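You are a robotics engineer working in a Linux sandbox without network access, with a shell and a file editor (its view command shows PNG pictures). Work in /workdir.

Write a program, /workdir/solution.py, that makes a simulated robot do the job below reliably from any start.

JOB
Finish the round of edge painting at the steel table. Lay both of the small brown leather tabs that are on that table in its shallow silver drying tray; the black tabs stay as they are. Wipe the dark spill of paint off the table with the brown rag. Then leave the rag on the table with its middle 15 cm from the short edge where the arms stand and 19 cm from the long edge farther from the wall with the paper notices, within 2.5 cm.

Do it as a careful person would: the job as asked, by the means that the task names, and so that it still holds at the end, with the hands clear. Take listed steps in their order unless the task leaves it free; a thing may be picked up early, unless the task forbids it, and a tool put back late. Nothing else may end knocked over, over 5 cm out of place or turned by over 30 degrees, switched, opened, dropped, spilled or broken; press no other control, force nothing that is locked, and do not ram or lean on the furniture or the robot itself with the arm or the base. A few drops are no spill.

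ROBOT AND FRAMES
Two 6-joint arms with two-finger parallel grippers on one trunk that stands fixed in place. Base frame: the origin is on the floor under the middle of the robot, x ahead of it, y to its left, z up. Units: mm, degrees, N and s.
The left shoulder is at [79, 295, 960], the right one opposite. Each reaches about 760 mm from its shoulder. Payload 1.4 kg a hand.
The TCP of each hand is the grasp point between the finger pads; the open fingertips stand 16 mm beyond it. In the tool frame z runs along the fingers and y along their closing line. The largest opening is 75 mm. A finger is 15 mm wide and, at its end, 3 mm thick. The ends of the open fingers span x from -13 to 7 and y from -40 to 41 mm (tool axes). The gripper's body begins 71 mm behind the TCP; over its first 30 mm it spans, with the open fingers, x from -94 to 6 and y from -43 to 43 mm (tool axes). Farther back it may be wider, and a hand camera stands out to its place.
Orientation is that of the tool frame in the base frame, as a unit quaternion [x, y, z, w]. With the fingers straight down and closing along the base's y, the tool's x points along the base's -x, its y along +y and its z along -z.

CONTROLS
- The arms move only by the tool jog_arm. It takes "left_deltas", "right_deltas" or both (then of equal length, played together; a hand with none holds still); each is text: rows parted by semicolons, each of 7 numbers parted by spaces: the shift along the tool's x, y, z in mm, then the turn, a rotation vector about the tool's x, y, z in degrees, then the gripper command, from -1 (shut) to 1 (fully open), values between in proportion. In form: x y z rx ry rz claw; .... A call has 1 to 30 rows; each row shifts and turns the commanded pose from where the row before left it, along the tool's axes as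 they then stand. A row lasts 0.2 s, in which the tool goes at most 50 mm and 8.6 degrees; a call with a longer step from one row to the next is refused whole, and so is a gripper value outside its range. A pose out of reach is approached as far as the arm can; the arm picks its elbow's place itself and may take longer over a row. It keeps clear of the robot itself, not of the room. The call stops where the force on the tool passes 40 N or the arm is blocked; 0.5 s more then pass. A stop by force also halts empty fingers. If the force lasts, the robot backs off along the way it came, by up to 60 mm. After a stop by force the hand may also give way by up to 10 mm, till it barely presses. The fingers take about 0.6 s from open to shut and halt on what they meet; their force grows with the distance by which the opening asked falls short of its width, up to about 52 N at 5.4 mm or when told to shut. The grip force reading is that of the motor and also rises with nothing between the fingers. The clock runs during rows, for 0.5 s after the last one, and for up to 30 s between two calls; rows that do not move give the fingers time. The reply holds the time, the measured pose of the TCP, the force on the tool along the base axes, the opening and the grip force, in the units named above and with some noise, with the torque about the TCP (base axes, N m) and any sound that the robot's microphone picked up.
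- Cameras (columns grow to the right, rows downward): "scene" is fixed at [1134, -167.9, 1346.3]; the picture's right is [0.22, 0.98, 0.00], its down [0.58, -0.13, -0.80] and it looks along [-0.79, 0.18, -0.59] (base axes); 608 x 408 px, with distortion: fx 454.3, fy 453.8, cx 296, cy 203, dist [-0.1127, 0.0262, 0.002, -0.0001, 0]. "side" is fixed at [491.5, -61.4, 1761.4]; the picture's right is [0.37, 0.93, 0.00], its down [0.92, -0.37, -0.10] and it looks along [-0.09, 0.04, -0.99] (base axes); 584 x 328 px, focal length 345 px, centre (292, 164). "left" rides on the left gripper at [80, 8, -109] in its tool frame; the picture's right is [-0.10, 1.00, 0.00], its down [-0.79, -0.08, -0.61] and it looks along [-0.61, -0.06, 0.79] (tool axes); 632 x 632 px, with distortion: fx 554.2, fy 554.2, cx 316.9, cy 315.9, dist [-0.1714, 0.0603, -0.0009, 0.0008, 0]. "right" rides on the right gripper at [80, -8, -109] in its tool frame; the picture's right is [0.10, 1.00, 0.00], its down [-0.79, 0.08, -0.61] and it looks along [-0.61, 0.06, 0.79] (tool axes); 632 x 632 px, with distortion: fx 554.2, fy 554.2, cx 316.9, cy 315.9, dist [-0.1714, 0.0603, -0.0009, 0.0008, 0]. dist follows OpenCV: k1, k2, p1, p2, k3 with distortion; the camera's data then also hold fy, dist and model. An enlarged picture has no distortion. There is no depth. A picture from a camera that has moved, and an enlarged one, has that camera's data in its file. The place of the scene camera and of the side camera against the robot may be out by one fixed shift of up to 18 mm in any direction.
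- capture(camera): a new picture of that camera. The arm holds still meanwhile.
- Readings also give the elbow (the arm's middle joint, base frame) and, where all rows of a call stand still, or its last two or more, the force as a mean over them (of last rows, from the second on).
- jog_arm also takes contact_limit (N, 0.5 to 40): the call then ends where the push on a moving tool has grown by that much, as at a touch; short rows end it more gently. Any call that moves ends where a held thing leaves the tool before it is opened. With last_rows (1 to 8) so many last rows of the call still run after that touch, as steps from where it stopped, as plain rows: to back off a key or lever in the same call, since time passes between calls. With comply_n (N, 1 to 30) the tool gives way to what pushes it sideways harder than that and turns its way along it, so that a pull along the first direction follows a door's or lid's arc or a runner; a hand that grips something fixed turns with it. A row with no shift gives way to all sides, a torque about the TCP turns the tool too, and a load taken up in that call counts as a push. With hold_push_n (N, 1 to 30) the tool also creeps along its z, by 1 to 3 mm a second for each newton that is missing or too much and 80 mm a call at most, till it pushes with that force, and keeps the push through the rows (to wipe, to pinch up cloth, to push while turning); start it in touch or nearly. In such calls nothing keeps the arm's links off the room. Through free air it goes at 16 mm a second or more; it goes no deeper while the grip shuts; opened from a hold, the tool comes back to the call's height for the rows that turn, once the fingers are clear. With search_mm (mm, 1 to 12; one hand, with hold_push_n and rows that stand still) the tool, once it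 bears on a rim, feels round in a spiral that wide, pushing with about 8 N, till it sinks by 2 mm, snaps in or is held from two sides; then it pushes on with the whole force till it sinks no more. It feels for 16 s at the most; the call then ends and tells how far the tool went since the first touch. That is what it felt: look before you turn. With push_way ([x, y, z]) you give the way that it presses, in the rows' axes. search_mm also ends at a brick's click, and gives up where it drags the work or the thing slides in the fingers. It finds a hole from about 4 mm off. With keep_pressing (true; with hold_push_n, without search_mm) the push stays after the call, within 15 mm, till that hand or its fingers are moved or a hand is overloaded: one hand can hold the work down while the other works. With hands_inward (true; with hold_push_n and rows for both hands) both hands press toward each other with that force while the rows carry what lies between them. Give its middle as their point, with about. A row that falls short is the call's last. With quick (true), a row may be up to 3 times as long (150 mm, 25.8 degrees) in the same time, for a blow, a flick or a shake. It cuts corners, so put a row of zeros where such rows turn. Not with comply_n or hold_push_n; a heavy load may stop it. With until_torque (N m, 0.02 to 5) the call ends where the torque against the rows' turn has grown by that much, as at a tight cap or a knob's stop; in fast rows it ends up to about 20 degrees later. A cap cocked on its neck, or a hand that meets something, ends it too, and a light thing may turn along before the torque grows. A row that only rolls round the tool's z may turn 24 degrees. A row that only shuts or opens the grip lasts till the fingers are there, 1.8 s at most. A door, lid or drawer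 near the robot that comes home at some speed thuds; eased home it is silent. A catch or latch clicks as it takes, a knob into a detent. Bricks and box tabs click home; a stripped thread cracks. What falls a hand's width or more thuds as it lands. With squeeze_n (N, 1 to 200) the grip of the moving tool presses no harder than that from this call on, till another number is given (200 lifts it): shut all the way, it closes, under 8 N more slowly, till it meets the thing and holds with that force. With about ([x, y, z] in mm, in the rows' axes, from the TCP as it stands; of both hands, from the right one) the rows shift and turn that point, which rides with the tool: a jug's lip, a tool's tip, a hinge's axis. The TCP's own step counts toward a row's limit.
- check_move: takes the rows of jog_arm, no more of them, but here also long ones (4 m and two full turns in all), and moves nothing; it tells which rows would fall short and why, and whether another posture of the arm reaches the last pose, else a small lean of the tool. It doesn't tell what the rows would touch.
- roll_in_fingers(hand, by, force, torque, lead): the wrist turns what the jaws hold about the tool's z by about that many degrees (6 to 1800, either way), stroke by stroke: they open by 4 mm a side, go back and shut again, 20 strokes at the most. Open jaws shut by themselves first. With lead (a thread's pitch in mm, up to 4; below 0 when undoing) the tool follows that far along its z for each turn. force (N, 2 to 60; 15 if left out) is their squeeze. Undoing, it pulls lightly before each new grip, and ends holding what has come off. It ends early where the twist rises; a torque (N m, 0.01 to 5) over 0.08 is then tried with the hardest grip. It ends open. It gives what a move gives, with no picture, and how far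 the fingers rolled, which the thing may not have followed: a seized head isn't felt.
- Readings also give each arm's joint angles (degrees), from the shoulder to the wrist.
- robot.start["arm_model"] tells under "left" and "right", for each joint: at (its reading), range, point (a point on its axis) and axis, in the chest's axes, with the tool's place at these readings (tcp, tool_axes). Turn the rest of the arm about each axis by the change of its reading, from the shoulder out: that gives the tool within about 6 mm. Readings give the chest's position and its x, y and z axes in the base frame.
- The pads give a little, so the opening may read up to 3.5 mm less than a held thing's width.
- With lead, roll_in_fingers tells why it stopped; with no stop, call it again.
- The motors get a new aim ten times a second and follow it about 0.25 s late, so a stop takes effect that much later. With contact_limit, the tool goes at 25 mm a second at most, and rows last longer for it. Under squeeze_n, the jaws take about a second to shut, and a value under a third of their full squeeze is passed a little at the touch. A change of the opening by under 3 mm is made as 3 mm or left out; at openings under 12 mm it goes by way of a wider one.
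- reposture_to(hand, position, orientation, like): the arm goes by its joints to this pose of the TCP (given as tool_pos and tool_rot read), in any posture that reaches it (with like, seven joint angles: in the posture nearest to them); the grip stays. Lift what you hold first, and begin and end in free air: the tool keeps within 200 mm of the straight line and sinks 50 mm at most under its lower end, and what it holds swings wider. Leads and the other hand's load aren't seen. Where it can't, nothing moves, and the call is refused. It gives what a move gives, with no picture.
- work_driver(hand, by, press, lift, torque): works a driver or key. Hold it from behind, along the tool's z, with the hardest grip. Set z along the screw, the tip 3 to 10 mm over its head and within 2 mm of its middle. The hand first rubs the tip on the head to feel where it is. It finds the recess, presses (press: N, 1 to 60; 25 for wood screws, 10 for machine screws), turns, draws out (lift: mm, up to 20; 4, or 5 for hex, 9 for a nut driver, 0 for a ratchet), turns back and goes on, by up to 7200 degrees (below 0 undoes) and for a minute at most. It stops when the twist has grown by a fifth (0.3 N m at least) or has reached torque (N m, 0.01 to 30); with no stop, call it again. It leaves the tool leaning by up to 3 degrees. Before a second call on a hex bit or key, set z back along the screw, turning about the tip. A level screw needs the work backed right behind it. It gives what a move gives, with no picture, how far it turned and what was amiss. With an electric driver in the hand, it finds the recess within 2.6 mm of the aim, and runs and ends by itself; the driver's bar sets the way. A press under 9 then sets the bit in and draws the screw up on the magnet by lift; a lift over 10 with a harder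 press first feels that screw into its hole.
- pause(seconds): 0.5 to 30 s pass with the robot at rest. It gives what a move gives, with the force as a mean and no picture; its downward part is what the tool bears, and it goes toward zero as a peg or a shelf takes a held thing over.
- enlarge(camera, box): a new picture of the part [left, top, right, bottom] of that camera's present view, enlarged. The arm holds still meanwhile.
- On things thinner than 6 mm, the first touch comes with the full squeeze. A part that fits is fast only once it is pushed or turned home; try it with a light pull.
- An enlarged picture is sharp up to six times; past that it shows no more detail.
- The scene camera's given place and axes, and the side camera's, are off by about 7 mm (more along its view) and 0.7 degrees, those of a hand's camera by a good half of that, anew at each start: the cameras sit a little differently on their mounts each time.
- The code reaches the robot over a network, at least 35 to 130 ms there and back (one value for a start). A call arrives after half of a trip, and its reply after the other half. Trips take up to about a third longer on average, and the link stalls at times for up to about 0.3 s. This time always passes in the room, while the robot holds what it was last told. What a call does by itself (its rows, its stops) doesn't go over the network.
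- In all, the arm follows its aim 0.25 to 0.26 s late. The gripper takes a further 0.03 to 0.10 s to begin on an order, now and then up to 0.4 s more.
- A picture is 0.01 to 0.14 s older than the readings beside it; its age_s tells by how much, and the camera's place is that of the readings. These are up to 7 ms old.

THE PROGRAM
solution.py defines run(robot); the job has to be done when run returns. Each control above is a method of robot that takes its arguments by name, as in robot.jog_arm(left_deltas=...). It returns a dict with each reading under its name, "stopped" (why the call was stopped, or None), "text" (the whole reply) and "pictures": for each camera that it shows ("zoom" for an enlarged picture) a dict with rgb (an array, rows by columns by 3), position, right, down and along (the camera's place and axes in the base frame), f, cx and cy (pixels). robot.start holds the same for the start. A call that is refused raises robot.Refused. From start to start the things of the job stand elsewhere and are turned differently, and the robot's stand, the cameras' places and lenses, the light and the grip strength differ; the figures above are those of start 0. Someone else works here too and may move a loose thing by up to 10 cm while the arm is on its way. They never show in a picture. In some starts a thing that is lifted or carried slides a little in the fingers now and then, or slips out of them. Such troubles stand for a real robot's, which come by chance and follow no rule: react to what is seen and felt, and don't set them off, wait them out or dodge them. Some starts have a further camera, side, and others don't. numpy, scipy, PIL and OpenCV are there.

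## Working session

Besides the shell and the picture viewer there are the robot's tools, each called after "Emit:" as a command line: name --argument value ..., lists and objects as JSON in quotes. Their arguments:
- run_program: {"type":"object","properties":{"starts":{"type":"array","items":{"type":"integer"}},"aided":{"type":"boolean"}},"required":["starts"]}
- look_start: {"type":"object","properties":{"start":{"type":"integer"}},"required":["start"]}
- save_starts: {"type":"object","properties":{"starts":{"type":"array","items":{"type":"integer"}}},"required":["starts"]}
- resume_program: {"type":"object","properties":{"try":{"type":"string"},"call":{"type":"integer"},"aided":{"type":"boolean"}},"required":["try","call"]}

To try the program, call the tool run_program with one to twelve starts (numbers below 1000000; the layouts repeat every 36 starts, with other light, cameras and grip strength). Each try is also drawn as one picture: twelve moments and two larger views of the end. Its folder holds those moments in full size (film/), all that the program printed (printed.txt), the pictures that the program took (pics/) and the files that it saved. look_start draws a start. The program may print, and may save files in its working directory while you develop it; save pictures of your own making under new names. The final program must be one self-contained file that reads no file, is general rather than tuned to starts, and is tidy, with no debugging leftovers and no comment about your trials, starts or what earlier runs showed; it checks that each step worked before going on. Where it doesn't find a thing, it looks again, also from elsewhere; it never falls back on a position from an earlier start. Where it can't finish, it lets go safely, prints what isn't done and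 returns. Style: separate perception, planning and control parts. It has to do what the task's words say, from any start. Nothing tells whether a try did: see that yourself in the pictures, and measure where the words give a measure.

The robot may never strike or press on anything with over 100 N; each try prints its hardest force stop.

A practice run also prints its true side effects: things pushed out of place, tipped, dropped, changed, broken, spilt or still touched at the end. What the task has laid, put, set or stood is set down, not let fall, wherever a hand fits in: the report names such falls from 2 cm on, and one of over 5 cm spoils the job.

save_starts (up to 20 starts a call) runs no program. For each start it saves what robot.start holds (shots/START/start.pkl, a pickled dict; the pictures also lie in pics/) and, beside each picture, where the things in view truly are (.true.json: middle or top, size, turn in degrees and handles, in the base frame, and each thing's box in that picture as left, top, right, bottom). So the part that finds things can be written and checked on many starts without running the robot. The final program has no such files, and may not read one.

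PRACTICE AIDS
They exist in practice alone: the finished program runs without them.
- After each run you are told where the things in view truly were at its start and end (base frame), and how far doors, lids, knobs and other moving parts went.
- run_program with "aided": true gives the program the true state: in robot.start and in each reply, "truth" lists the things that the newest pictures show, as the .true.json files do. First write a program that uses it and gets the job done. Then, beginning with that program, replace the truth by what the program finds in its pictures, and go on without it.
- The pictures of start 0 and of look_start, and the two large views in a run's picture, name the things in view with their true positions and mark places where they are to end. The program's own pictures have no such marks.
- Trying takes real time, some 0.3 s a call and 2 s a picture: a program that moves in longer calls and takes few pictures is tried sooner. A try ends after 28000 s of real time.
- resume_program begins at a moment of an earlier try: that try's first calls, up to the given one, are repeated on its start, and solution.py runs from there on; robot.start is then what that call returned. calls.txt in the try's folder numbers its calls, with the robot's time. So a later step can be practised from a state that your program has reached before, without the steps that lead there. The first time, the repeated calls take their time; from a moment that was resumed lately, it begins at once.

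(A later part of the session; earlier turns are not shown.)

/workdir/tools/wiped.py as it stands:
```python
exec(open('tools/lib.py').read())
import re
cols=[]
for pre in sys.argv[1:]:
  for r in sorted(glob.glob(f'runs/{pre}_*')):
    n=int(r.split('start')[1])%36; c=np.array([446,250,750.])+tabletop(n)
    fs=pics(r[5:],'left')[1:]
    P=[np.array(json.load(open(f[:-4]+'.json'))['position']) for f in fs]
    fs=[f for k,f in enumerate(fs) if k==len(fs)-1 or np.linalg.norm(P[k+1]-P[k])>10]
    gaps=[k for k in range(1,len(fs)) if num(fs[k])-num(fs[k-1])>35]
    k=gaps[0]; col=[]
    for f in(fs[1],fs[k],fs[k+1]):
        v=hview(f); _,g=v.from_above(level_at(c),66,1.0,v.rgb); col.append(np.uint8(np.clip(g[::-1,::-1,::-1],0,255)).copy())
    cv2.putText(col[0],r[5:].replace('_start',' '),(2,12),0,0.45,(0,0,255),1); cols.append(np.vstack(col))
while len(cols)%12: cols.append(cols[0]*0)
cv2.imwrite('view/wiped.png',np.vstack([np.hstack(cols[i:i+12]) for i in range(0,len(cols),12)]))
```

Emit:
run_program --starts '[23499,20000,20111,20222,20333,20444,20555,20666,20777,20888,20999,21110]'

```text
start 23499: the program ran to its end; ended at 377 s after 395 calls; force stops 0; side effects: none; picture: runs/081_start23499/film.png
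truly, at the start (base frame, mm): leather tab middle [392.0, -135.0, 751.0], turned -90.0 degrees; drying tray middle [600.0, -295.0, 758.0], turned 0.0 degrees; leather tab middle [422.0, -65.0, 751.0], turned -90.0 degrees; wiping rag middle [436.0, 93.0, 760.0], its own corners [[357.0, 137.0, 759.0], [362.0, 41.0, 762.0], [510.0, 20.0, 757.0], [502.0, 113.0, 760.0]], 39% lying open; steel table top [930.0, 30.0, 750.0], turned -90.0 degrees; pink paint box flap middle [364.0, -202.0, 807.0], turned to -0.0 degrees (shut 0.0, open 115.0); leather tab middle [340.0, -118.0, 751.0], turned -58.0 degrees; leather tab middle [324.0, -43.0, 751.0], turned -88.0 degrees; leather tab middle [346.0, -36.0, 751.0], turned -66.0 degrees; leather tab middle [370.0, -47.0, 751.0], turned -68.0 degrees; edge paint box middle [360.0, -244.0, 788.0], turned -95.0 degrees; leather tab middle [419.0, -146.0, 754.0], turned -45.0 degrees; leather tab middle [432.0, -125.0, 759.0], turned 2.0 degrees; leather tab middle [426.0, -102.0, 754.0], turned 37.0 degrees; leather tab middle [423.0, -132.0, 753.0], turned -13.0 degrees; leather tab middle [429.0, -128.0, 755.0], turned -7.0 degrees
truly, at the end (base frame, mm): leather tab middle [630.0, -294.0, 753.0], turned -93.0 degrees; drying tray middle [600.0, -295.0, 758.0], turned 0.0 degrees; leather tab middle [564.0, -292.0, 753.0], turned -179.0 degrees; wiping rag middle [452.0, 222.0, 760.0], its own corners [[379.0, 270.0, 759.0], [377.0, 169.0, 758.0], [522.0, 149.0, 765.0], [521.0, 241.0, 759.0]], 40% lying open; steel table top [930.0, 30.0, 750.0], turned -90.0 degrees; pink box roller middle [358.0, -274.0, 794.0], turned to 0.0 degrees (shut 0.0, open 360.0); edge paint box middle [360.0, -244.0, 788.0], turned -95.0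 degrees; pink paint box flap middle [364.0, -202.0, 807.0], turned to -0.0 degrees (shut 0.0, open 115.0); round bamboo stand middle [374.0, -248.0, 759.0], turned -90.0 degrees; leather tab middle [444.0, -186.0, 755.0], turned -35.0 degrees; leather tab middle [460.0, -194.0, 761.0], turned 11.0 degrees; leather tab middle [425.0, -168.0, 755.0], turned -63.0 degrees; leather tab middle [470.0, -203.0, 753.0], turned 18.0 degrees; leather tab middle [484.0, -214.0, 753.0], turned -30.0 degrees; leather tab middle [473.0, -196.0, 759.0], turned -12.0 degrees; leather tab middle [340.0, -118.0, 751.0], turned -58.0 degrees
truly, parts that move: pink paint box flap turns from 0 (shut) to 115 (open) degrees: -0 at the start, -0 to -0 on the way, -0 at the end; pink box roller turns from 0 (shut) to 360 (open) degrees: 0 at the start, 0 to 0 on the way, 0 at the end
Done.

start 20000: the program ran to its end; ended at 334 s after 390 calls; force stops 0; side effects: none; picture: runs/081_start20000/film.png
truly, at the start (base frame, mm): leather tab middle [442.0, -135.0, 751.0], turned -90.0 degrees; drying tray middle [650.0, -295.0, 758.0], turned 0.0 degrees; leather tab middle [472.0, -65.0, 751.0], turned -90.0 degrees; wiping rag middle [486.0, 93.0, 760.0], its own corners [[407.0, 137.0, 759.0], [412.0, 41.0, 762.0], [560.0, 20.0, 757.0], [552.0, 113.0, 760.0]], 39% lying open; steel table top [980.0, 30.0, 750.0], turned -90.0 degrees; pink paint box flap middle [414.0, -202.0, 807.0], turned to -0.0 degrees (shut 0.0, open 115.0); leather tab middle [390.0, -118.0, 751.0], turned -58.0 degrees; leather tab middle [374.0, -43.0, 751.0], turned -88.0 degrees; leather tab middle [396.0, -36.0, 751.0], turned -66.0 degrees; leather tab middle [420.0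, -47.0, 751.0], turned -68.0 degrees; edge paint box middle [410.0, -244.0, 788.0], turned -95.0 degrees; pink box roller middle [408.0, -274.0, 794.0], turned to 0.0 degrees (shut 0.0, open 360.0); leather tab middle [469.0, -146.0, 754.0], turned -45.0 degrees; leather tab middle [476.0, -102.0, 754.0], turned 37.0 degrees; leather tab middle [473.0, -132.0, 753.0], turned -13.0 degrees; leather tab middle [482.0, -126.0, 759.0], turned 2.0 degrees
truly, at the end (base frame, mm): leather tab middle [688.0, -298.0, 753.0], turned -97.0 degrees; drying tray middle [647.0, -295.0, 758.0], turned 0.0 degrees; leather tab middle [615.0, -296.0, 753.0], turned 180.0 degrees; wiping rag middle [504.0, 228.0, 760.0], its own corners [[431.0, 277.0, 759.0], [431.0, 175.0, 759.0], [576.0, 157.0, 764.0], [571.0, 249.0, 759.0]], 40% lying open; steel table top [980.0, 30.0, 750.0], turned -90.0 degrees; pink box roller middle [408.0, -274.0, 794.0], turned to 0.0 degrees (shut 0.0, open 360.0); edge paint box middle [410.0, -244.0, 788.0], turned -95.0 degrees; pink paint box flap middle [414.0, -202.0, 807.0], turned to -0.0 degrees (shut 0.0, open 115.0); round bamboo stand middle [424.0, -249.0, 759.0], turned -90.0 degrees; leather tab middle [390.0, -118.0, 751.0], turned -58.0 degrees; leather tab middle [494.0, -187.0, 755.0], turned -35.0 degrees; leather tab middle [475.0, -168.0, 755.0], turned -63.0 degrees; leather tab middle [510.0, -194.0, 761.0], turned 11.0 degrees; leather tab middle [489.0, -173.0, 752.0], turned 10.0 degrees; leather tab middle [523.0, -196.0, 759.0], turned -12.0 degrees; leather tab middle [469.0, -146.0, 754.0], turned -45.0 degrees
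truly, parts that move: pink paint box flap turns from 0 (shut) to 115 (open) degrees: -0 at the start, -0 to -0 on the way, -0 at the end; pink box roller turns from 0 (shut) to 360 (open) degrees: 0 at the start, 0 to 0 on the way, 0 at the end
Done.

start 20111: the program ran to its end; ended at 364 s after 411 calls; force stops 0; side effects: none; picture: runs/081_start20111/film.png
truly, at the start (base frame, mm): leather tab middle [442.0, -85.0, 751.0], turned -90.0 degrees; drying tray middle [650.0, -245.0, 758.0], turned 0.0 degrees; leather tab middle [472.0, -15.0, 751.0], turned -90.0 degrees; wiping rag middle [486.0, 143.0, 760.0], its own corners [[407.0, 187.0, 759.0], [412.0, 91.0, 762.0], [560.0, 70.0, 757.0], [552.0, 163.0, 760.0]], 39% lying open; steel table top [980.0, 80.0, 750.0], turned -90.0 degrees; leather tab middle [374.0, 7.0, 751.0], turned -88.0 degrees; leather tab middle [396.0, 14.0, 751.0], turned -66.0 degrees; pink box roller middle [408.0, -224.0, 794.0], turned to 0.0 degrees (shut 0.0, open 360.0); leather tab middle [420.0, 3.0, 751.0], turned -68.0 degrees; edge paint box middle [410.0, -194.0, 788.0], turned -95.0 degrees; leather tab middle [489.0, 28.0, 751.0], turned -40.0 degrees; leather tab middle [390.0, -68.0, 751.0], turned -58.0 degrees; leather tab middle [497.0, 14.0, 753.0], turned -79.0 degrees; round bamboo stand middle [424.0, -198.0, 759.0], turned -90.0 degrees; pink paint box flap middle [414.0, -152.0, 807.0], turned to -0.0 degrees (shut 0.0, open 115.0); leather tab middle [520.0, 25.0, 752.0], turned 75.0 degrees
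truly, at the end (base frame, mm): leather tab middle [674.0, -243.0, 753.0], turned -87.0 degrees; drying tray middle [651.0, -245.0, 758.0], turned 0.0 degrees; leather tab middle [607.0, -243.0, 753.0], turned -175.0 degrees; wiping rag middle [495.0, 275.0, 760.0], its own corners [[422.0, 323.0, 759.0], [419.0, 224.0, 761.0], [565.0, 203.0, 765.0], [562.0, 294.0, 759.0]], 40% lying open; steel table top [980.0, 80.0, 750.0], turned -90.0 degrees; pink box roller middle [408.0, -224.0, 794.0], turned to 0.0 degrees (shut 0.0, open 360.0); edge paint box middle [410.0, -194.0, 788.0], turned -95.0 degrees; round bamboo stand middle [424.0, -198.0, 759.0], turned -90.0 degrees; pink paint box flap middle [414.0, -152.0, 807.0], turned to -0.0 degrees (shut 0.0, open 115.0); leather tab middle [494.0, -136.0, 755.0], turned -35.0 degrees; leather tab middle [510.0, -144.0, 761.0], turned 11.0 degrees; leather tab middle [475.0, -118.0, 755.0], turned -63.0 degrees; leather tab middle [520.0, -153.0, 753.0], turned 18.0 degrees; leather tab middle [390.0, -68.0, 751.0], turned -58.0 degrees; leather tab middle [534.0, -164.0, 753.0], turned -30.0 degrees; leather tab middle [523.0, -146.0, 759.0], turned -12.0 degrees
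truly, parts that move: pink box roller turns from 0 (shut) to 360 (open) degrees: 0 at the start, 0 to 0 on the way, 0 at the end; pink paint box flap turns from 0 (shut) to 115 (open) degrees: -0 at the start, -0 to -0 on the way, -0 at the end
Done.

start 20222: the program ran to its end; ended at 351 s after 376 calls; force stops 0; side effects: none; picture: runs/081_start20222/film.png
truly, at the start (base frame, mm): leather tab middle [392.0, -85.0, 751.0], turned -90.0 degrees; drying tray middle [600.0, -245.0, 758.0], turned 0.0 degrees; leather tab middle [422.0, -15.0, 751.0], turned -90.0 degrees; wiping rag middle [436.0, 143.0, 760.0], its own corners [[357.0, 187.0, 759.0], [362.0, 91.0, 762.0], [510.0, 70.0, 757.0], [502.0, 163.0, 760.0]], 39% lying open; steel table top [930.0, 80.0, 750.0], turned -90.0 degrees; pink paint box flap middle [364.0, -152.0, 807.0], turned to -0.0 degrees (shut 0.0, open 115.0); edge paint box middle [360.0, -194.0, 788.0], turned -95.0 degrees; pink box roller middle [358.0, -224.0, 794.0], turned to 0.0 degrees (shut 0.0, open 360.0); leather tab middle [340.0, -68.0, 751.0], turned -58.0 degrees; round bamboo stand middle [374.0, -198.0, 759.0], turned -90.0 degrees; leather tab middle [419.0, -96.0, 754.0], turned -45.0 degrees; leather tab middle [425.0, -118.0, 755.0], turned -63.0 degrees; leather tab middle [423.0, -82.0, 753.0], turned -13.0 degrees; leather tab middle [432.0, -75.0, 759.0], turned 2.0 degrees; leather tab middle [429.0, -78.0, 755.0], turned -7.0 degrees; leather tab middle [324.0, 7.0, 751.0], turned -88.0 degrees
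truly, at the end (base frame, mm): leather tab middle [633.0, -251.0, 753.0], turned -82.0 degrees; drying tray middle [600.0, -245.0, 758.0], turned 0.0 degrees; leather tab middle [566.0, -247.0, 753.0], turned -171.0 degrees; wiping rag middle [443.0, 274.0, 760.0], its own corners [[369.0, 323.0, 760.0], [368.0, 222.0, 760.0], [513.0, 200.0, 766.0], [510.0, 291.0, 759.0]], 40% lying open; steel table top [930.0, 80.0, 750.0], turned -90.0 degrees; pink box roller middle [358.0, -224.0, 794.0], turned to 0.0 degrees (shut 0.0, open 360.0); edge paint box middle [360.0, -194.0, 788.0], turned -95.0 degrees; round bamboo stand middle [374.0, -198.0, 759.0], turned -90.0 degrees; pink paint box flap middle [364.0, -152.0, 807.0], turned to -0.0 degrees (shut 0.0, open 115.0); leather tab middle [444.0, -136.0, 755.0], turned -35.0 degrees; leather tab middle [460.0, -144.0, 761.0], turned 11.0 degrees; leather tab middle [484.0, -164.0, 753.0], turned -30.0 degrees; leather tab middle [425.0, -118.0, 755.0], turned -63.0 degrees; leather tab middle [473.0, -146.0, 759.0], turned -12.0 degrees; leather tab middle [439.0, -123.0, 752.0], turned 10.0 degrees; leather tab middle [466.0, -123.0, 759.0], turned -11.0 degrees
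truly, parts that move: pink paint box flap turns from 0 (shut) to 115 (open) degrees: -0 at the start, -0 to -0 on the way, -0 at the end; pink box roller turns from 0 (shut) to 360 (open) degrees: 0 at the start, 0 to 0 on the way, 0 at the end
Done.

start 20333: the program ran to its end; ended at 347 s after 391 calls; force stops 0; side effects: none; picture: runs/081_start20333/film.png
truly, at the start (base frame, mm): leather tab middle [392.0, -135.0, 751.0], turned -90.0 degrees; drying tray middle [600.0, -295.0, 758.0], turned 0.0 degrees; leather tab middle [422.0, -65.0, 751.0], turned -90.0 degrees; wiping rag middle [436.0, 93.0, 760.0], its own corners [[357.0, 137.0, 759.0], [362.0, 41.0, 762.0], [510.0, 20.0, 757.0], [502.0, 113.0, 760.0]], 39% lying open; steel table top [930.0, 30.0, 750.0], turned -90.0 degrees; pink paint box flap middle [364.0, -202.0, 807.0], turned to -0.0 degrees (shut 0.0, open 115.0); leather tab middle [340.0, -118.0, 751.0], turned -58.0 degrees; leather tab middle [324.0, -43.0, 751.0], turned -88.0 degrees; edge paint box middle [360.0, -244.0, 788.0], turned -95.0 degrees; leather tab middle [346.0, -36.0, 751.0], turned -66.0 degrees; leather tab middle [370.0, -47.0, 751.0], turned -68.0 degrees; leather tab middle [419.0, -146.0, 754.0], turned -45.0 degrees; leather tab middle [432.0, -126.0, 759.0], turned 2.0 degrees; pink box roller middle [358.0, -274.0, 794.0], turned to 0.0 degrees (shut 0.0, open 360.0); leather tab middle [423.0, -132.0, 753.0], turned -13.0 degrees; leather tab middle [429.0, -128.0, 755.0], turned -7.0 degrees
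truly, at the end (base frame, mm): leather tab middle [629.0, -295.0, 753.0], turned -97.0 degrees; drying tray middle [602.0, -295.0, 758.0], turned 0.0 degrees; leather tab middle [565.0, -299.0, 753.0], turned 177.0 degrees; wiping rag middle [454.0, 227.0, 760.0], its own corners [[383.0, 277.0, 760.0], [377.0, 176.0, 760.0], [521.0, 151.0, 764.0], [522.0, 243.0, 759.0]], 40% lying open; steel table top [930.0, 30.0, 750.0], turned -90.0 degrees; pink box roller middle [358.0, -274.0, 794.0], turned to 0.0 degrees (shut 0.0, open 360.0); edge paint box middle [360.0, -244.0, 788.0], turned -95.0 degrees; pink paint box flap middle [364.0, -202.0, 807.0], turned to -0.0 degrees (shut 0.0, open 115.0); round bamboo stand middle [374.0, -249.0, 759.0], turned -90.0 degrees; leather tab middle [444.0, -187.0, 755.0], turned -35.0 degrees; leather tab middle [460.0, -194.0, 761.0], turned 11.0 degrees; leather tab middle [425.0, -168.0, 755.0], turned -63.0 degrees; leather tab middle [484.0, -214.0, 753.0], turned -30.0 degrees; leather tab middle [473.0, -196.0, 759.0], turned -12.0 degrees; leather tab middle [340.0, -118.0, 751.0], turned -58.0 degrees; leather tab middle [419.0, -146.0, 754.0], turned -45.0 degrees
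truly, parts that move: pink paint box flap turns from 0 (shut) to 115 (open) degrees: -0 at the start, -0 to -0 on the way, -0 at the end; pink box roller turns from 0 (shut) to 360 (open) degrees: 0 at the start, 0 to 0 on the way, 0 at the end
Done.

start 20444: the program ran to its end; ended at 346 s after 403 calls; force stops 0; side effects: none; picture: runs/081_start20444/film.png
truly, at the start (base frame, mm): leather tab middle [392.0, -85.0, 751.0], turned -90.0 degrees; drying tray middle [600.0, -245.0, 758.0], turned 0.0 degrees; leather tab middle [422.0, -15.0, 751.0], turned -90.0 degrees; wiping rag middle [436.0, 143.0, 760.0], its own corners [[357.0, 187.0, 759.0], [362.0, 91.0, 762.0], [510.0, 70.0, 757.0], [502.0, 163.0, 760.0]], 39% lying open; steel table top [930.0, 80.0, 750.0], turned -90.0 degrees; pink paint box flap middle [364.0, -152.0, 807.0], turned to -0.0 degrees (shut 0.0, open 115.0); leather tab middle [499.0, 76.0, 751.0], turned -45.0 degrees; leather tab middle [439.0, 27.0, 751.0], turned -40.0 degrees; leather tab middle [347.0, 14.0, 751.0], turned -66.0 degrees; leather tab middle [340.0, -68.0, 751.0], turned -58.0 degrees; leather tab middle [470.0, 25.0, 752.0], turned 75.0 degrees; leather tab middle [482.0, 30.0, 754.0], turned 33.0 degrees; leather tab middle [447.0, 14.0, 753.0], turned -79.0 degrees; leather tab middle [370.0, 3.0, 751.0], turned -68.0 degrees; leather tab middle [324.0, 7.0, 751.0], turned -88.0 degrees; leather tab middle [519.0, 42.0, 758.0], turned 1.0 degrees
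truly, at the end (base frame, mm): leather tab middle [619.0, -240.0, 753.0], turned -82.0 degrees; drying tray middle [600.0, -245.0, 758.0], turned 0.0 degrees; leather tab middle [559.0, -244.0, 753.0], turned -175.0 degrees; wiping rag middle [442.0, 277.0, 760.0], its own corners [[369.0, 325.0, 759.0], [368.0, 223.0, 759.0], [516.0, 207.0, 762.0], [509.0, 298.0, 759.0]], 40% lying open; steel table top [930.0, 80.0, 750.0], turned -90.0 degrees; pink box roller middle [358.0, -224.0, 794.0], turned to 0.0 degrees (shut 0.0, open 360.0); edge paint box middle [360.0, -194.0, 788.0], turned -95.0 degrees; round bamboo stand middle [374.0, -199.0, 759.0], turned -90.0 degrees; pink paint box flap middle [364.0, -152.0, 807.0], turned to -0.0 degrees (shut 0.0, open 115.0); leather tab middle [460.0, -144.0, 761.0], turned 11.0 degrees; leather tab middle [444.0, -137.0, 755.0], turned -35.0 degrees; leather tab middle [470.0, -153.0, 753.0], turned 18.0 degrees; leather tab middle [484.0, -164.0, 753.0], turned -30.0 degrees; leather tab middle [425.0, -118.0, 755.0], turned -63.0 degrees; leather tab middle [473.0, -146.0, 759.0], turned -12.0 degrees; leather tab middle [439.0, -123.0, 752.0], turned 10.0 degrees
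truly, parts that move: pink paint box flap turns from 0 (shut) to 115 (open) degrees: -0 at the start, -0 to -0 on the way, -0 at the end; pink box roller turns from 0 (shut) to 360 (open) degrees: 0 at the start, 0 to 0 on the way, 0 at the end
Done.

start 20555: the program ran to its end; ended at 365 s after 425 calls; force stops 0; side effects: none; picture: runs/081_start20555/film.png
truly, at the start (base frame, mm): leather tab middle [392.0, -85.0, 751.0], turned -90.0 degrees; drying tray middle [600.0, -245.0, 758.0], turned 0.0 degrees; leather tab middle [422.0, -15.0, 751.0], turned -90.0 degrees; wiping rag middle [436.0, 143.0, 760.0], its own corners [[357.0, 187.0, 759.0], [362.0, 91.0, 762.0], [510.0, 70.0, 757.0], [502.0, 163.0, 760.0]], 39% lying open; steel table top [930.0, 80.0, 750.0], turned -90.0 degrees; pink paint box flap middle [364.0, -152.0, 807.0], turned to -0.0 degrees (shut 0.0, open 115.0); edge paint box middle [360.0, -194.0, 788.0], turned -95.0 degrees; pink box roller middle [358.0, -224.0, 794.0], turned to 0.0 degrees (shut 0.0, open 360.0); leather tab middle [340.0, -68.0, 751.0], turned -58.0 degrees; round bamboo stand middle [374.0, -199.0, 759.0], turned -90.0 degrees; leather tab middle [419.0, -96.0, 754.0], turned -45.0 degrees; leather tab middle [425.0, -118.0, 755.0], turned -63.0 degrees; leather tab middle [432.0, -76.0, 759.0], turned 2.0 degrees; leather tab middle [423.0, -82.0, 753.0], turned -13.0 degrees; leather tab middle [429.0, -78.0, 755.0], turned -7.0 degrees; leather tab middle [443.0, -99.0, 759.0], turned -43.0 degrees
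truly, at the end (base frame, mm): leather tab middle [588.0, -245.0, 753.0], turned -86.0 degrees; drying tray middle [600.0, -245.0, 758.0], turned 0.0 degrees; leather tab middle [552.0, -242.0, 753.0], turned -173.0 degrees; wiping rag middle [441.0, 275.0, 760.0], its own corners [[365.0, 319.0, 759.0], [369.0, 219.0, 760.0], [515.0, 206.0, 761.0], [509.0, 298.0, 759.0]], 41% lying open; steel table top [930.0, 80.0, 750.0], turned -90.0 degrees; pink box roller middle [358.0, -224.0, 794.0], turned to 0.0 degrees (shut 0.0, open 360.0); edge paint box middle [360.0, -194.0, 788.0], turned -95.0 degrees; round bamboo stand middle [374.0, -199.0, 759.0], turned -90.0 degrees; pink paint box flap middle [364.0, -152.0, 807.0], turned to -0.0 degrees (shut 0.0, open 115.0); leather tab middle [444.0, -137.0, 755.0], turned -35.0 degrees; leather tab middle [460.0, -144.0, 761.0], turned 11.0 degrees; leather tab middle [470.0, -153.0, 753.0], turned 18.0 degrees; leather tab middle [484.0, -164.0, 753.0], turned -30.0 degrees; leather tab middle [425.0, -118.0, 755.0], turned -63.0 degrees; leather tab middle [473.0, -146.0, 759.0], turned -12.0 degrees; leather tab middle [439.0, -123.0, 752.0], turned 10.0 degrees
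truly, parts that move: pink paint box flap turns from 0 (shut) to 115 (open) degrees: -0 at the start, -0 to -0 on the way, -0 at the end; pink box roller turns from 0 (shut) to 360 (open) degrees: 0 at the start, 0 to 0 on the way, 0 at the end
Done.

start 20666: the program ran to its end; ended at 339 s after 395 calls; force stops 0; side effects: none; picture: runs/081_start20666/film.png
truly, at the start (base frame, mm): leather tab middle [392.0, -35.0, 751.0], turned -90.0 degrees; drying tray middle [600.0, -195.0, 758.0], turned 0.0 degrees; leather tab middle [416.0, 43.0, 751.0], turned -160.0 degrees; wiping rag middle [436.0, 193.0, 760.0], its own corners [[357.0, 237.0, 759.0], [362.0, 141.0, 762.0], [510.0, 120.0, 757.0], [502.0, 213.0, 760.0]], 39% lying open; steel table top [930.0, 130.0, 750.0], turned -90.0 degrees; leather tab middle [499.0, 126.0, 751.0], turned -45.0 degrees; pink box roller middle [358.0, -174.0, 794.0], turned to 0.0 degrees (shut 0.0, open 360.0); leather tab middle [439.0, 77.0, 751.0], turned -40.0 degrees; leather tab middle [482.0, 80.0, 754.0], turned 33.0 degrees; leather tab middle [470.0, 75.0, 752.0], turned 75.0 degrees; leather tab middle [519.0, 92.0, 758.0], turned 1.0 degrees; leather tab middle [347.0, 64.0, 751.0], turned -66.0 degrees; leather tab middle [526.0, 96.0, 753.0], turned 3.0 degrees; leather tab middle [447.0, 64.0, 753.0], turned -79.0 degrees; leather tab middle [516.0, 82.0, 756.0], turned -33.0 degrees; leather tab middle [370.0, 53.0, 751.0], turned -68.0 degrees
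truly, at the end (base frame, mm): leather tab middle [560.0, -199.0, 753.0], turned -79.0 degrees; drying tray middle [600.0, -195.0, 758.0], turned 0.0 degrees; leather tab middle [628.0, -196.0, 753.0], turned -170.0 degrees; wiping rag middle [444.0, 328.0, 760.0], its own corners [[370.0, 378.0, 759.0], [370.0, 276.0, 761.0], [517.0, 255.0, 766.0], [511.0, 346.0, 759.0]], 40% lying open; steel table top [930.0, 130.0, 750.0], turned -90.0 degrees; pink box roller middle [358.0, -174.0, 794.0], turned to 0.0 degrees (shut 0.0, open 360.0); edge paint box middle [360.0, -144.0, 788.0], turned -95.0 degrees; round bamboo stand middle [374.0, -149.0, 759.0], turned -90.0 degrees; pink paint box flap middle [364.0, -102.0, 807.0], turned to -0.0 degrees (shut 0.0, open 115.0); leather tab middle [347.0, 64.0, 751.0], turned -66.0 degrees; leather tab middle [324.0, 57.0, 751.0], turned -88.0 degrees; leather tab middle [370.0, 53.0, 751.0], turned -68.0 degrees; leather tab middle [460.0, -94.0, 761.0], turned 11.0 degrees; leather tab middle [498.0, 123.0, 751.0], turned -39.0 degrees; leather tab middle [444.0, -87.0, 755.0], turned -35.0 degrees; leather tab middle [484.0, -114.0, 753.0], turned -30.0 degrees
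truly, parts that move: pink box roller turns from 0 (shut) to 360 (open) degrees: 0 at the start, 0 to 0 on the way, 0 at the end; pink paint box flap turns from 0 (shut) to 115 (open) degrees: -0 at the start, -0 to -0 on the way, -0 at the end
Done.

start 20777: the program ran to its end; ended at 337 s after 375 calls; force stops 0; side effects: none; picture: runs/081_start20777/film.png
truly, at the start (base frame, mm): leather tab middle [367.0, -85.0, 751.0], turned -106.0 degrees; drying tray middle [600.0, -245.0, 758.0], turned 0.0 degrees; leather tab middle [422.0, -15.0, 751.0], turned -90.0 degrees; wiping rag middle [436.0, 143.0, 760.0], its own corners [[357.0, 187.0, 759.0], [362.0, 91.0, 762.0], [510.0, 70.0, 757.0], [502.0, 163.0, 760.0]], 39% lying open; steel table top [930.0, 80.0, 750.0], turned -90.0 degrees; pink paint box flap middle [364.0, -152.0, 807.0], turned to -0.0 degrees (shut 0.0, open 115.0); leather tab middle [340.0, -68.0, 751.0], turned -58.0 degrees; edge paint box middle [360.0, -194.0, 788.0], turned -95.0 degrees; pink box roller middle [358.0, -224.0, 794.0], turned to 0.0 degrees (shut 0.0, open 360.0); leather tab middle [419.0, -96.0, 754.0], turned -45.0 degrees; leather tab middle [432.0, -76.0, 759.0], turned 2.0 degrees; leather tab middle [423.0, -82.0, 753.0], turned -13.0 degrees; leather tab middle [429.0, -78.0, 755.0], turned -7.0 degrees; leather tab middle [425.0, -118.0, 755.0], turned -63.0 degrees; leather tab middle [324.0, 7.0, 751.0], turned -88.0 degrees; leather tab middle [426.0, -52.0, 754.0], turned 37.0 degrees
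truly, at the end (base frame, mm): leather tab middle [640.0, -257.0, 753.0], turned -175.0 degrees; drying tray middle [600.0, -245.0, 758.0], turned 0.0 degrees; leather tab middle [564.0, -255.0, 753.0], turned -173.0 degrees; wiping rag middle [448.0, 272.0, 760.0], its own corners [[375.0, 321.0, 759.0], [372.0, 222.0, 762.0], [516.0, 198.0, 765.0], [515.0, 290.0, 759.0]], 40% lying open; steel table top [930.0, 80.0, 750.0], turned -90.0 degrees; pink box roller middle [358.0, -224.0, 794.0], turned to 0.0 degrees (shut 0.0, open 360.0); edge paint box middle [360.0, -194.0, 788.0], turned -95.0 degrees; round bamboo stand middle [374.0, -199.0, 759.0], turned -90.0 degrees; pink paint box flap middle [364.0, -152.0, 807.0], turned to -0.0 degrees (shut 0.0, open 115.0); leather tab middle [444.0, -136.0, 755.0], turned -35.0 degrees; leather tab middle [460.0, -144.0, 761.0], turned 11.0 degrees; leather tab middle [470.0, -153.0, 753.0], turned 18.0 degrees; leather tab middle [484.0, -164.0, 753.0], turned -30.0 degrees; leather tab middle [425.0, -118.0, 755.0], turned -63.0 degrees; leather tab middle [473.0, -146.0, 759.0], turned -12.0 degrees; leather tab middle [439.0, -123.0, 752.0], turned 10.0 degrees
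truly, parts that move: pink paint box flap turns from 0 (shut) to 115 (open) degrees: -0 at the start, -0 to -0 on the way, -0 at the end; pink box roller turns from 0 (shut) to 360 (open) degrees: 0 at the start, 0 to 0 on the way, 0 at the end
Done.

start 20888: the program ran to its end; ended at 340 s after 397 calls; force stops 0; side effects: none; picture: runs/081_start20888/film.png
truly, at the start (base frame, mm): leather tab middle [369.0, -74.0, 751.0], turned 62.0 degrees; drying tray middle [600.0, -245.0, 758.0], turned 0.0 degrees; leather tab middle [422.0, -15.0, 751.0], turned -90.0 degrees; wiping rag middle [436.0, 143.0, 760.0], its own corners [[357.0, 187.0, 759.0], [362.0, 91.0, 762.0], [510.0, 70.0, 757.0], [502.0, 163.0, 760.0]], 39% lying open; steel table top [930.0, 80.0, 750.0], turned -90.0 degrees; pink paint box flap middle [364.0, -152.0, 807.0], turned to -0.0 degrees (shut 0.0, open 115.0); edge paint box middle [360.0, -194.0, 788.0], turned -95.0 degrees; pink box roller middle [358.0, -224.0, 794.0], turned to 0.0 degrees (shut 0.0, open 360.0); round bamboo stand middle [374.0, -199.0, 759.0], turned -90.0 degrees; leather tab middle [425.0, -118.0, 755.0], turned -63.0 degrees; leather tab middle [419.0, -96.0, 754.0], turned -45.0 degrees; leather tab middle [444.0, -136.0, 755.0], turned -35.0 degrees; leather tab middle [443.0, -99.0, 759.0], turned -43.0 degrees; leather tab middle [439.0, -123.0, 752.0], turned 10.0 degrees; leather tab middle [460.0, -144.0, 761.0], turned 11.0 degrees; leather tab middle [434.0, -106.0, 752.0], turned 20.0 degrees
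truly, at the end (base frame, mm): leather tab middle [610.0, -243.0, 753.0], turned 6.0 degrees; drying tray middle [600.0, -245.0, 758.0], turned 0.0 degrees; leather tab middle [558.0, -242.0, 753.0], turned -174.0 degrees; wiping rag middle [442.0, 280.0, 760.0], its own corners [[368.0, 329.0, 759.0], [369.0, 227.0, 757.0], [514.0, 208.0, 763.0], [510.0, 298.0, 759.0]], 40% lying open; steel table top [930.0, 80.0, 750.0], turned -90.0 degrees; pink box roller middle [358.0, -224.0, 794.0], turned to 0.0 degrees (shut 0.0, open 360.0); edge paint box middle [360.0, -194.0, 788.0], turned -95.0 degrees; round bamboo stand middle [374.0, -199.0, 759.0], turned -90.0 degrees; pink paint box flap middle [364.0, -152.0, 807.0], turned to -0.0 degrees (shut 0.0, open 115.0); leather tab middle [444.0, -136.0, 755.0], turned -35.0 degrees; leather tab middle [460.0, -144.0, 761.0], turned 11.0 degrees; leather tab middle [470.0, -153.0, 753.0], turned 18.0 degrees; leather tab middle [484.0, -164.0, 753.0], turned -30.0 degrees; leather tab middle [425.0, -118.0, 755.0], turned -63.0 degrees; leather tab middle [473.0, -146.0, 759.0], turned -12.0 degrees; leather tab middle [439.0, -123.0, 752.0], turned 10.0 degrees
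truly, parts that move: pink paint box flap turns from 0 (shut) to 115 (open) degrees: -0 at the start, -0 to -0 on the way, -0 at the end; pink box roller turns from 0 (shut) to 360 (open) degrees: 0 at the start, 0 to 0 on the way, 0 at the end
Done.

start 20999: the program ran to its end; ended at 344 s after 397 calls; force stops 0; side effects: none; picture: runs/081_start20999/film.png
truly, at the start (base frame, mm): leather tab middle [428.0, -84.0, 751.0], turned -94.0 degrees; drying tray middle [650.0, -245.0, 758.0], turned 0.0 degrees; leather tab middle [472.0, -15.0, 751.0], turned -90.0 degrees; wiping rag middle [486.0, 143.0, 760.0], its own corners [[407.0, 187.0, 759.0], [412.0, 91.0, 762.0], [560.0, 70.0, 757.0], [552.0, 163.0, 760.0]], 39% lying open; steel table top [980.0, 80.0, 750.0], turned -90.0 degrees; leather tab middle [374.0, 7.0, 751.0], turned -88.0 degrees; leather tab middle [397.0, 14.0, 751.0], turned -66.0 degrees; leather tab middle [420.0, 3.0, 751.0], turned -68.0 degrees; pink box roller middle [408.0, -224.0, 794.0], turned to 0.0 degrees (shut 0.0, open 360.0); leather tab middle [489.0, 27.0, 751.0], turned -40.0 degrees; leather tab middle [497.0, 14.0, 753.0], turned -79.0 degrees; leather tab middle [390.0, -68.0, 751.0], turned -58.0 degrees; edge paint box middle [410.0, -194.0, 788.0], turned -95.0 degrees; leather tab middle [520.0, 25.0, 752.0], turned 75.0 degrees; leather tab middle [549.0, 76.0, 751.0], turned -45.0 degrees; leather tab middle [532.0, 30.0, 754.0], turned 33.0 degrees
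truly, at the end (base frame, mm): leather tab middle [671.0, -240.0, 753.0], turned -175.0 degrees; drying tray middle [652.0, -245.0, 758.0], turned 0.0 degrees; leather tab middle [603.0, -244.0, 753.0], turned -175.0 degrees; wiping rag middle [496.0, 278.0, 760.0], its own corners [[420.0, 325.0, 759.0], [423.0, 224.0, 758.0], [571.0, 208.0, 760.0], [563.0, 301.0, 760.0]], 41% lying open; steel table top [980.0, 80.0, 750.0], turned -90.0 degrees; pink box roller middle [408.0, -224.0, 794.0], turned to 0.0 degrees (shut 0.0, open 360.0); edge paint box middle [410.0, -194.0, 788.0], turned -95.0 degrees; round bamboo stand middle [424.0, -199.0, 759.0], turned -90.0 degrees; pink paint box flap middle [414.0, -152.0, 807.0], turned to -0.0 degrees (shut 0.0, open 115.0); leather tab middle [494.0, -136.0, 755.0], turned -35.0 degrees; leather tab middle [510.0, -144.0, 761.0], turned 11.0 degrees; leather tab middle [475.0, -118.0, 755.0], turned -63.0 degrees; leather tab middle [520.0, -153.0, 753.0], turned 18.0 degrees; leather tab middle [390.0, -68.0, 751.0], turned -58.0 degrees; leather tab middle [489.0, -123.0, 752.0], turned 10.0 degrees; leather tab middle [534.0, -164.0, 753.0], turned -30.0 degrees
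truly, parts that move: pink box roller turns from 0 (shut) to 360 (open) degrees: 0 at the start, 0 to 0 on the way, 0 at the end; pink paint box flap turns from 0 (shut) to 115 (open) degrees: -0 at the start, -0 to -0 on the way, -0 at the end
Done.

start 21110: the program ran to its end; ended at 352 s after 368 calls; force stops 0; side effects: none; picture: runs/081_start21110/film.png
truly, at the start (base frame, mm): leather tab middle [342.0, -85.0, 751.0], turned -90.0 degrees; drying tray middle [550.0, -245.0, 758.0], turned 0.0 degrees; leather tab middle [366.0, -8.0, 751.0], turned -145.0 degrees; wiping rag middle [386.0, 143.0, 760.0], its own corners [[307.0, 187.0, 759.0], [312.0, 91.0, 762.0], [460.0, 70.0, 757.0], [452.0, 163.0, 760.0]], 39% lying open; steel table top [880.0, 80.0, 750.0], turned -90.0 degrees; pink paint box flap middle [314.0, -152.0, 807.0], turned to -0.0 degrees (shut 0.0, open 115.0); leather tab middle [290.0, -68.0, 751.0], turned -58.0 degrees; leather tab middle [274.0, 7.0, 751.0], turned -88.0 degrees; leather tab middle [297.0, 14.0, 751.0], turned -66.0 degrees; leather tab middle [320.0, 3.0, 751.0], turned -68.0 degrees; edge paint box middle [310.0, -194.0, 788.0], turned -95.0 degrees; leather tab middle [382.0, -76.0, 759.0], turned 2.0 degrees; leather tab middle [376.0, -52.0, 754.0], turned 37.0 degrees; leather tab middle [369.0, -96.0, 754.0], turned -45.0 degrees; leather tab middle [379.0, -78.0, 755.0], turned -7.0 degrees; leather tab middle [373.0, -82.0, 753.0], turned -13.0 degrees
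truly, at the end (base frame, mm): leather tab middle [572.0, -245.0, 753.0], turned -84.0 degrees; drying tray middle [550.0, -245.0, 758.0], turned 0.0 degrees; leather tab middle [513.0, -252.0, 753.0], turned -175.0 degrees; wiping rag middle [400.0, 271.0, 760.0], its own corners [[326.0, 318.0, 759.0], [327.0, 218.0, 761.0], [471.0, 199.0, 764.0], [467.0, 291.0, 759.0]], 40% lying open; steel table top [880.0, 80.0, 750.0], turned -90.0 degrees; pink box roller middle [308.0, -224.0, 794.0], turned to 0.0 degrees (shut 0.0, open 360.0); edge paint box middle [310.0, -194.0, 788.0], turned -95.0 degrees; round bamboo stand middle [324.0, -199.0, 759.0], turned -90.0 degrees; pink paint box flap middle [314.0, -152.0, 807.0], turned to -0.0 degrees (shut 0.0, open 115.0); leather tab middle [410.0, -144.0, 761.0], turned 11.0 degrees; leather tab middle [434.0, -164.0, 753.0], turned -30.0 degrees; leather tab middle [420.0, -153.0, 753.0], turned 18.0 degrees; leather tab middle [394.0, -136.0, 755.0], turned -35.0 degrees; leather tab middle [423.0, -146.0, 759.0], turned -12.0 degrees; leather tab middle [375.0, -118.0, 755.0], turned -63.0 degrees; leather tab middle [389.0, -123.0, 752.0], turned 10.0 degrees
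truly, parts that move: pink paint box flap turns from 0 (shut) to 115 (open) degrees: -0 at the start, -0 to -0 on the way, -0 at the end; pink box roller turns from 0 (shut) to 360 (open) degrees: 0 at the start, 0 to 0 on the way, 0 at the end
Done.
```

```bash
cd /workdir && cp solution.py exp/final_081.py && rm -rf exp/src_081 && cp -r src exp/src_081 && python3 tools/wiped.py 081
```

```text
(no output)
```

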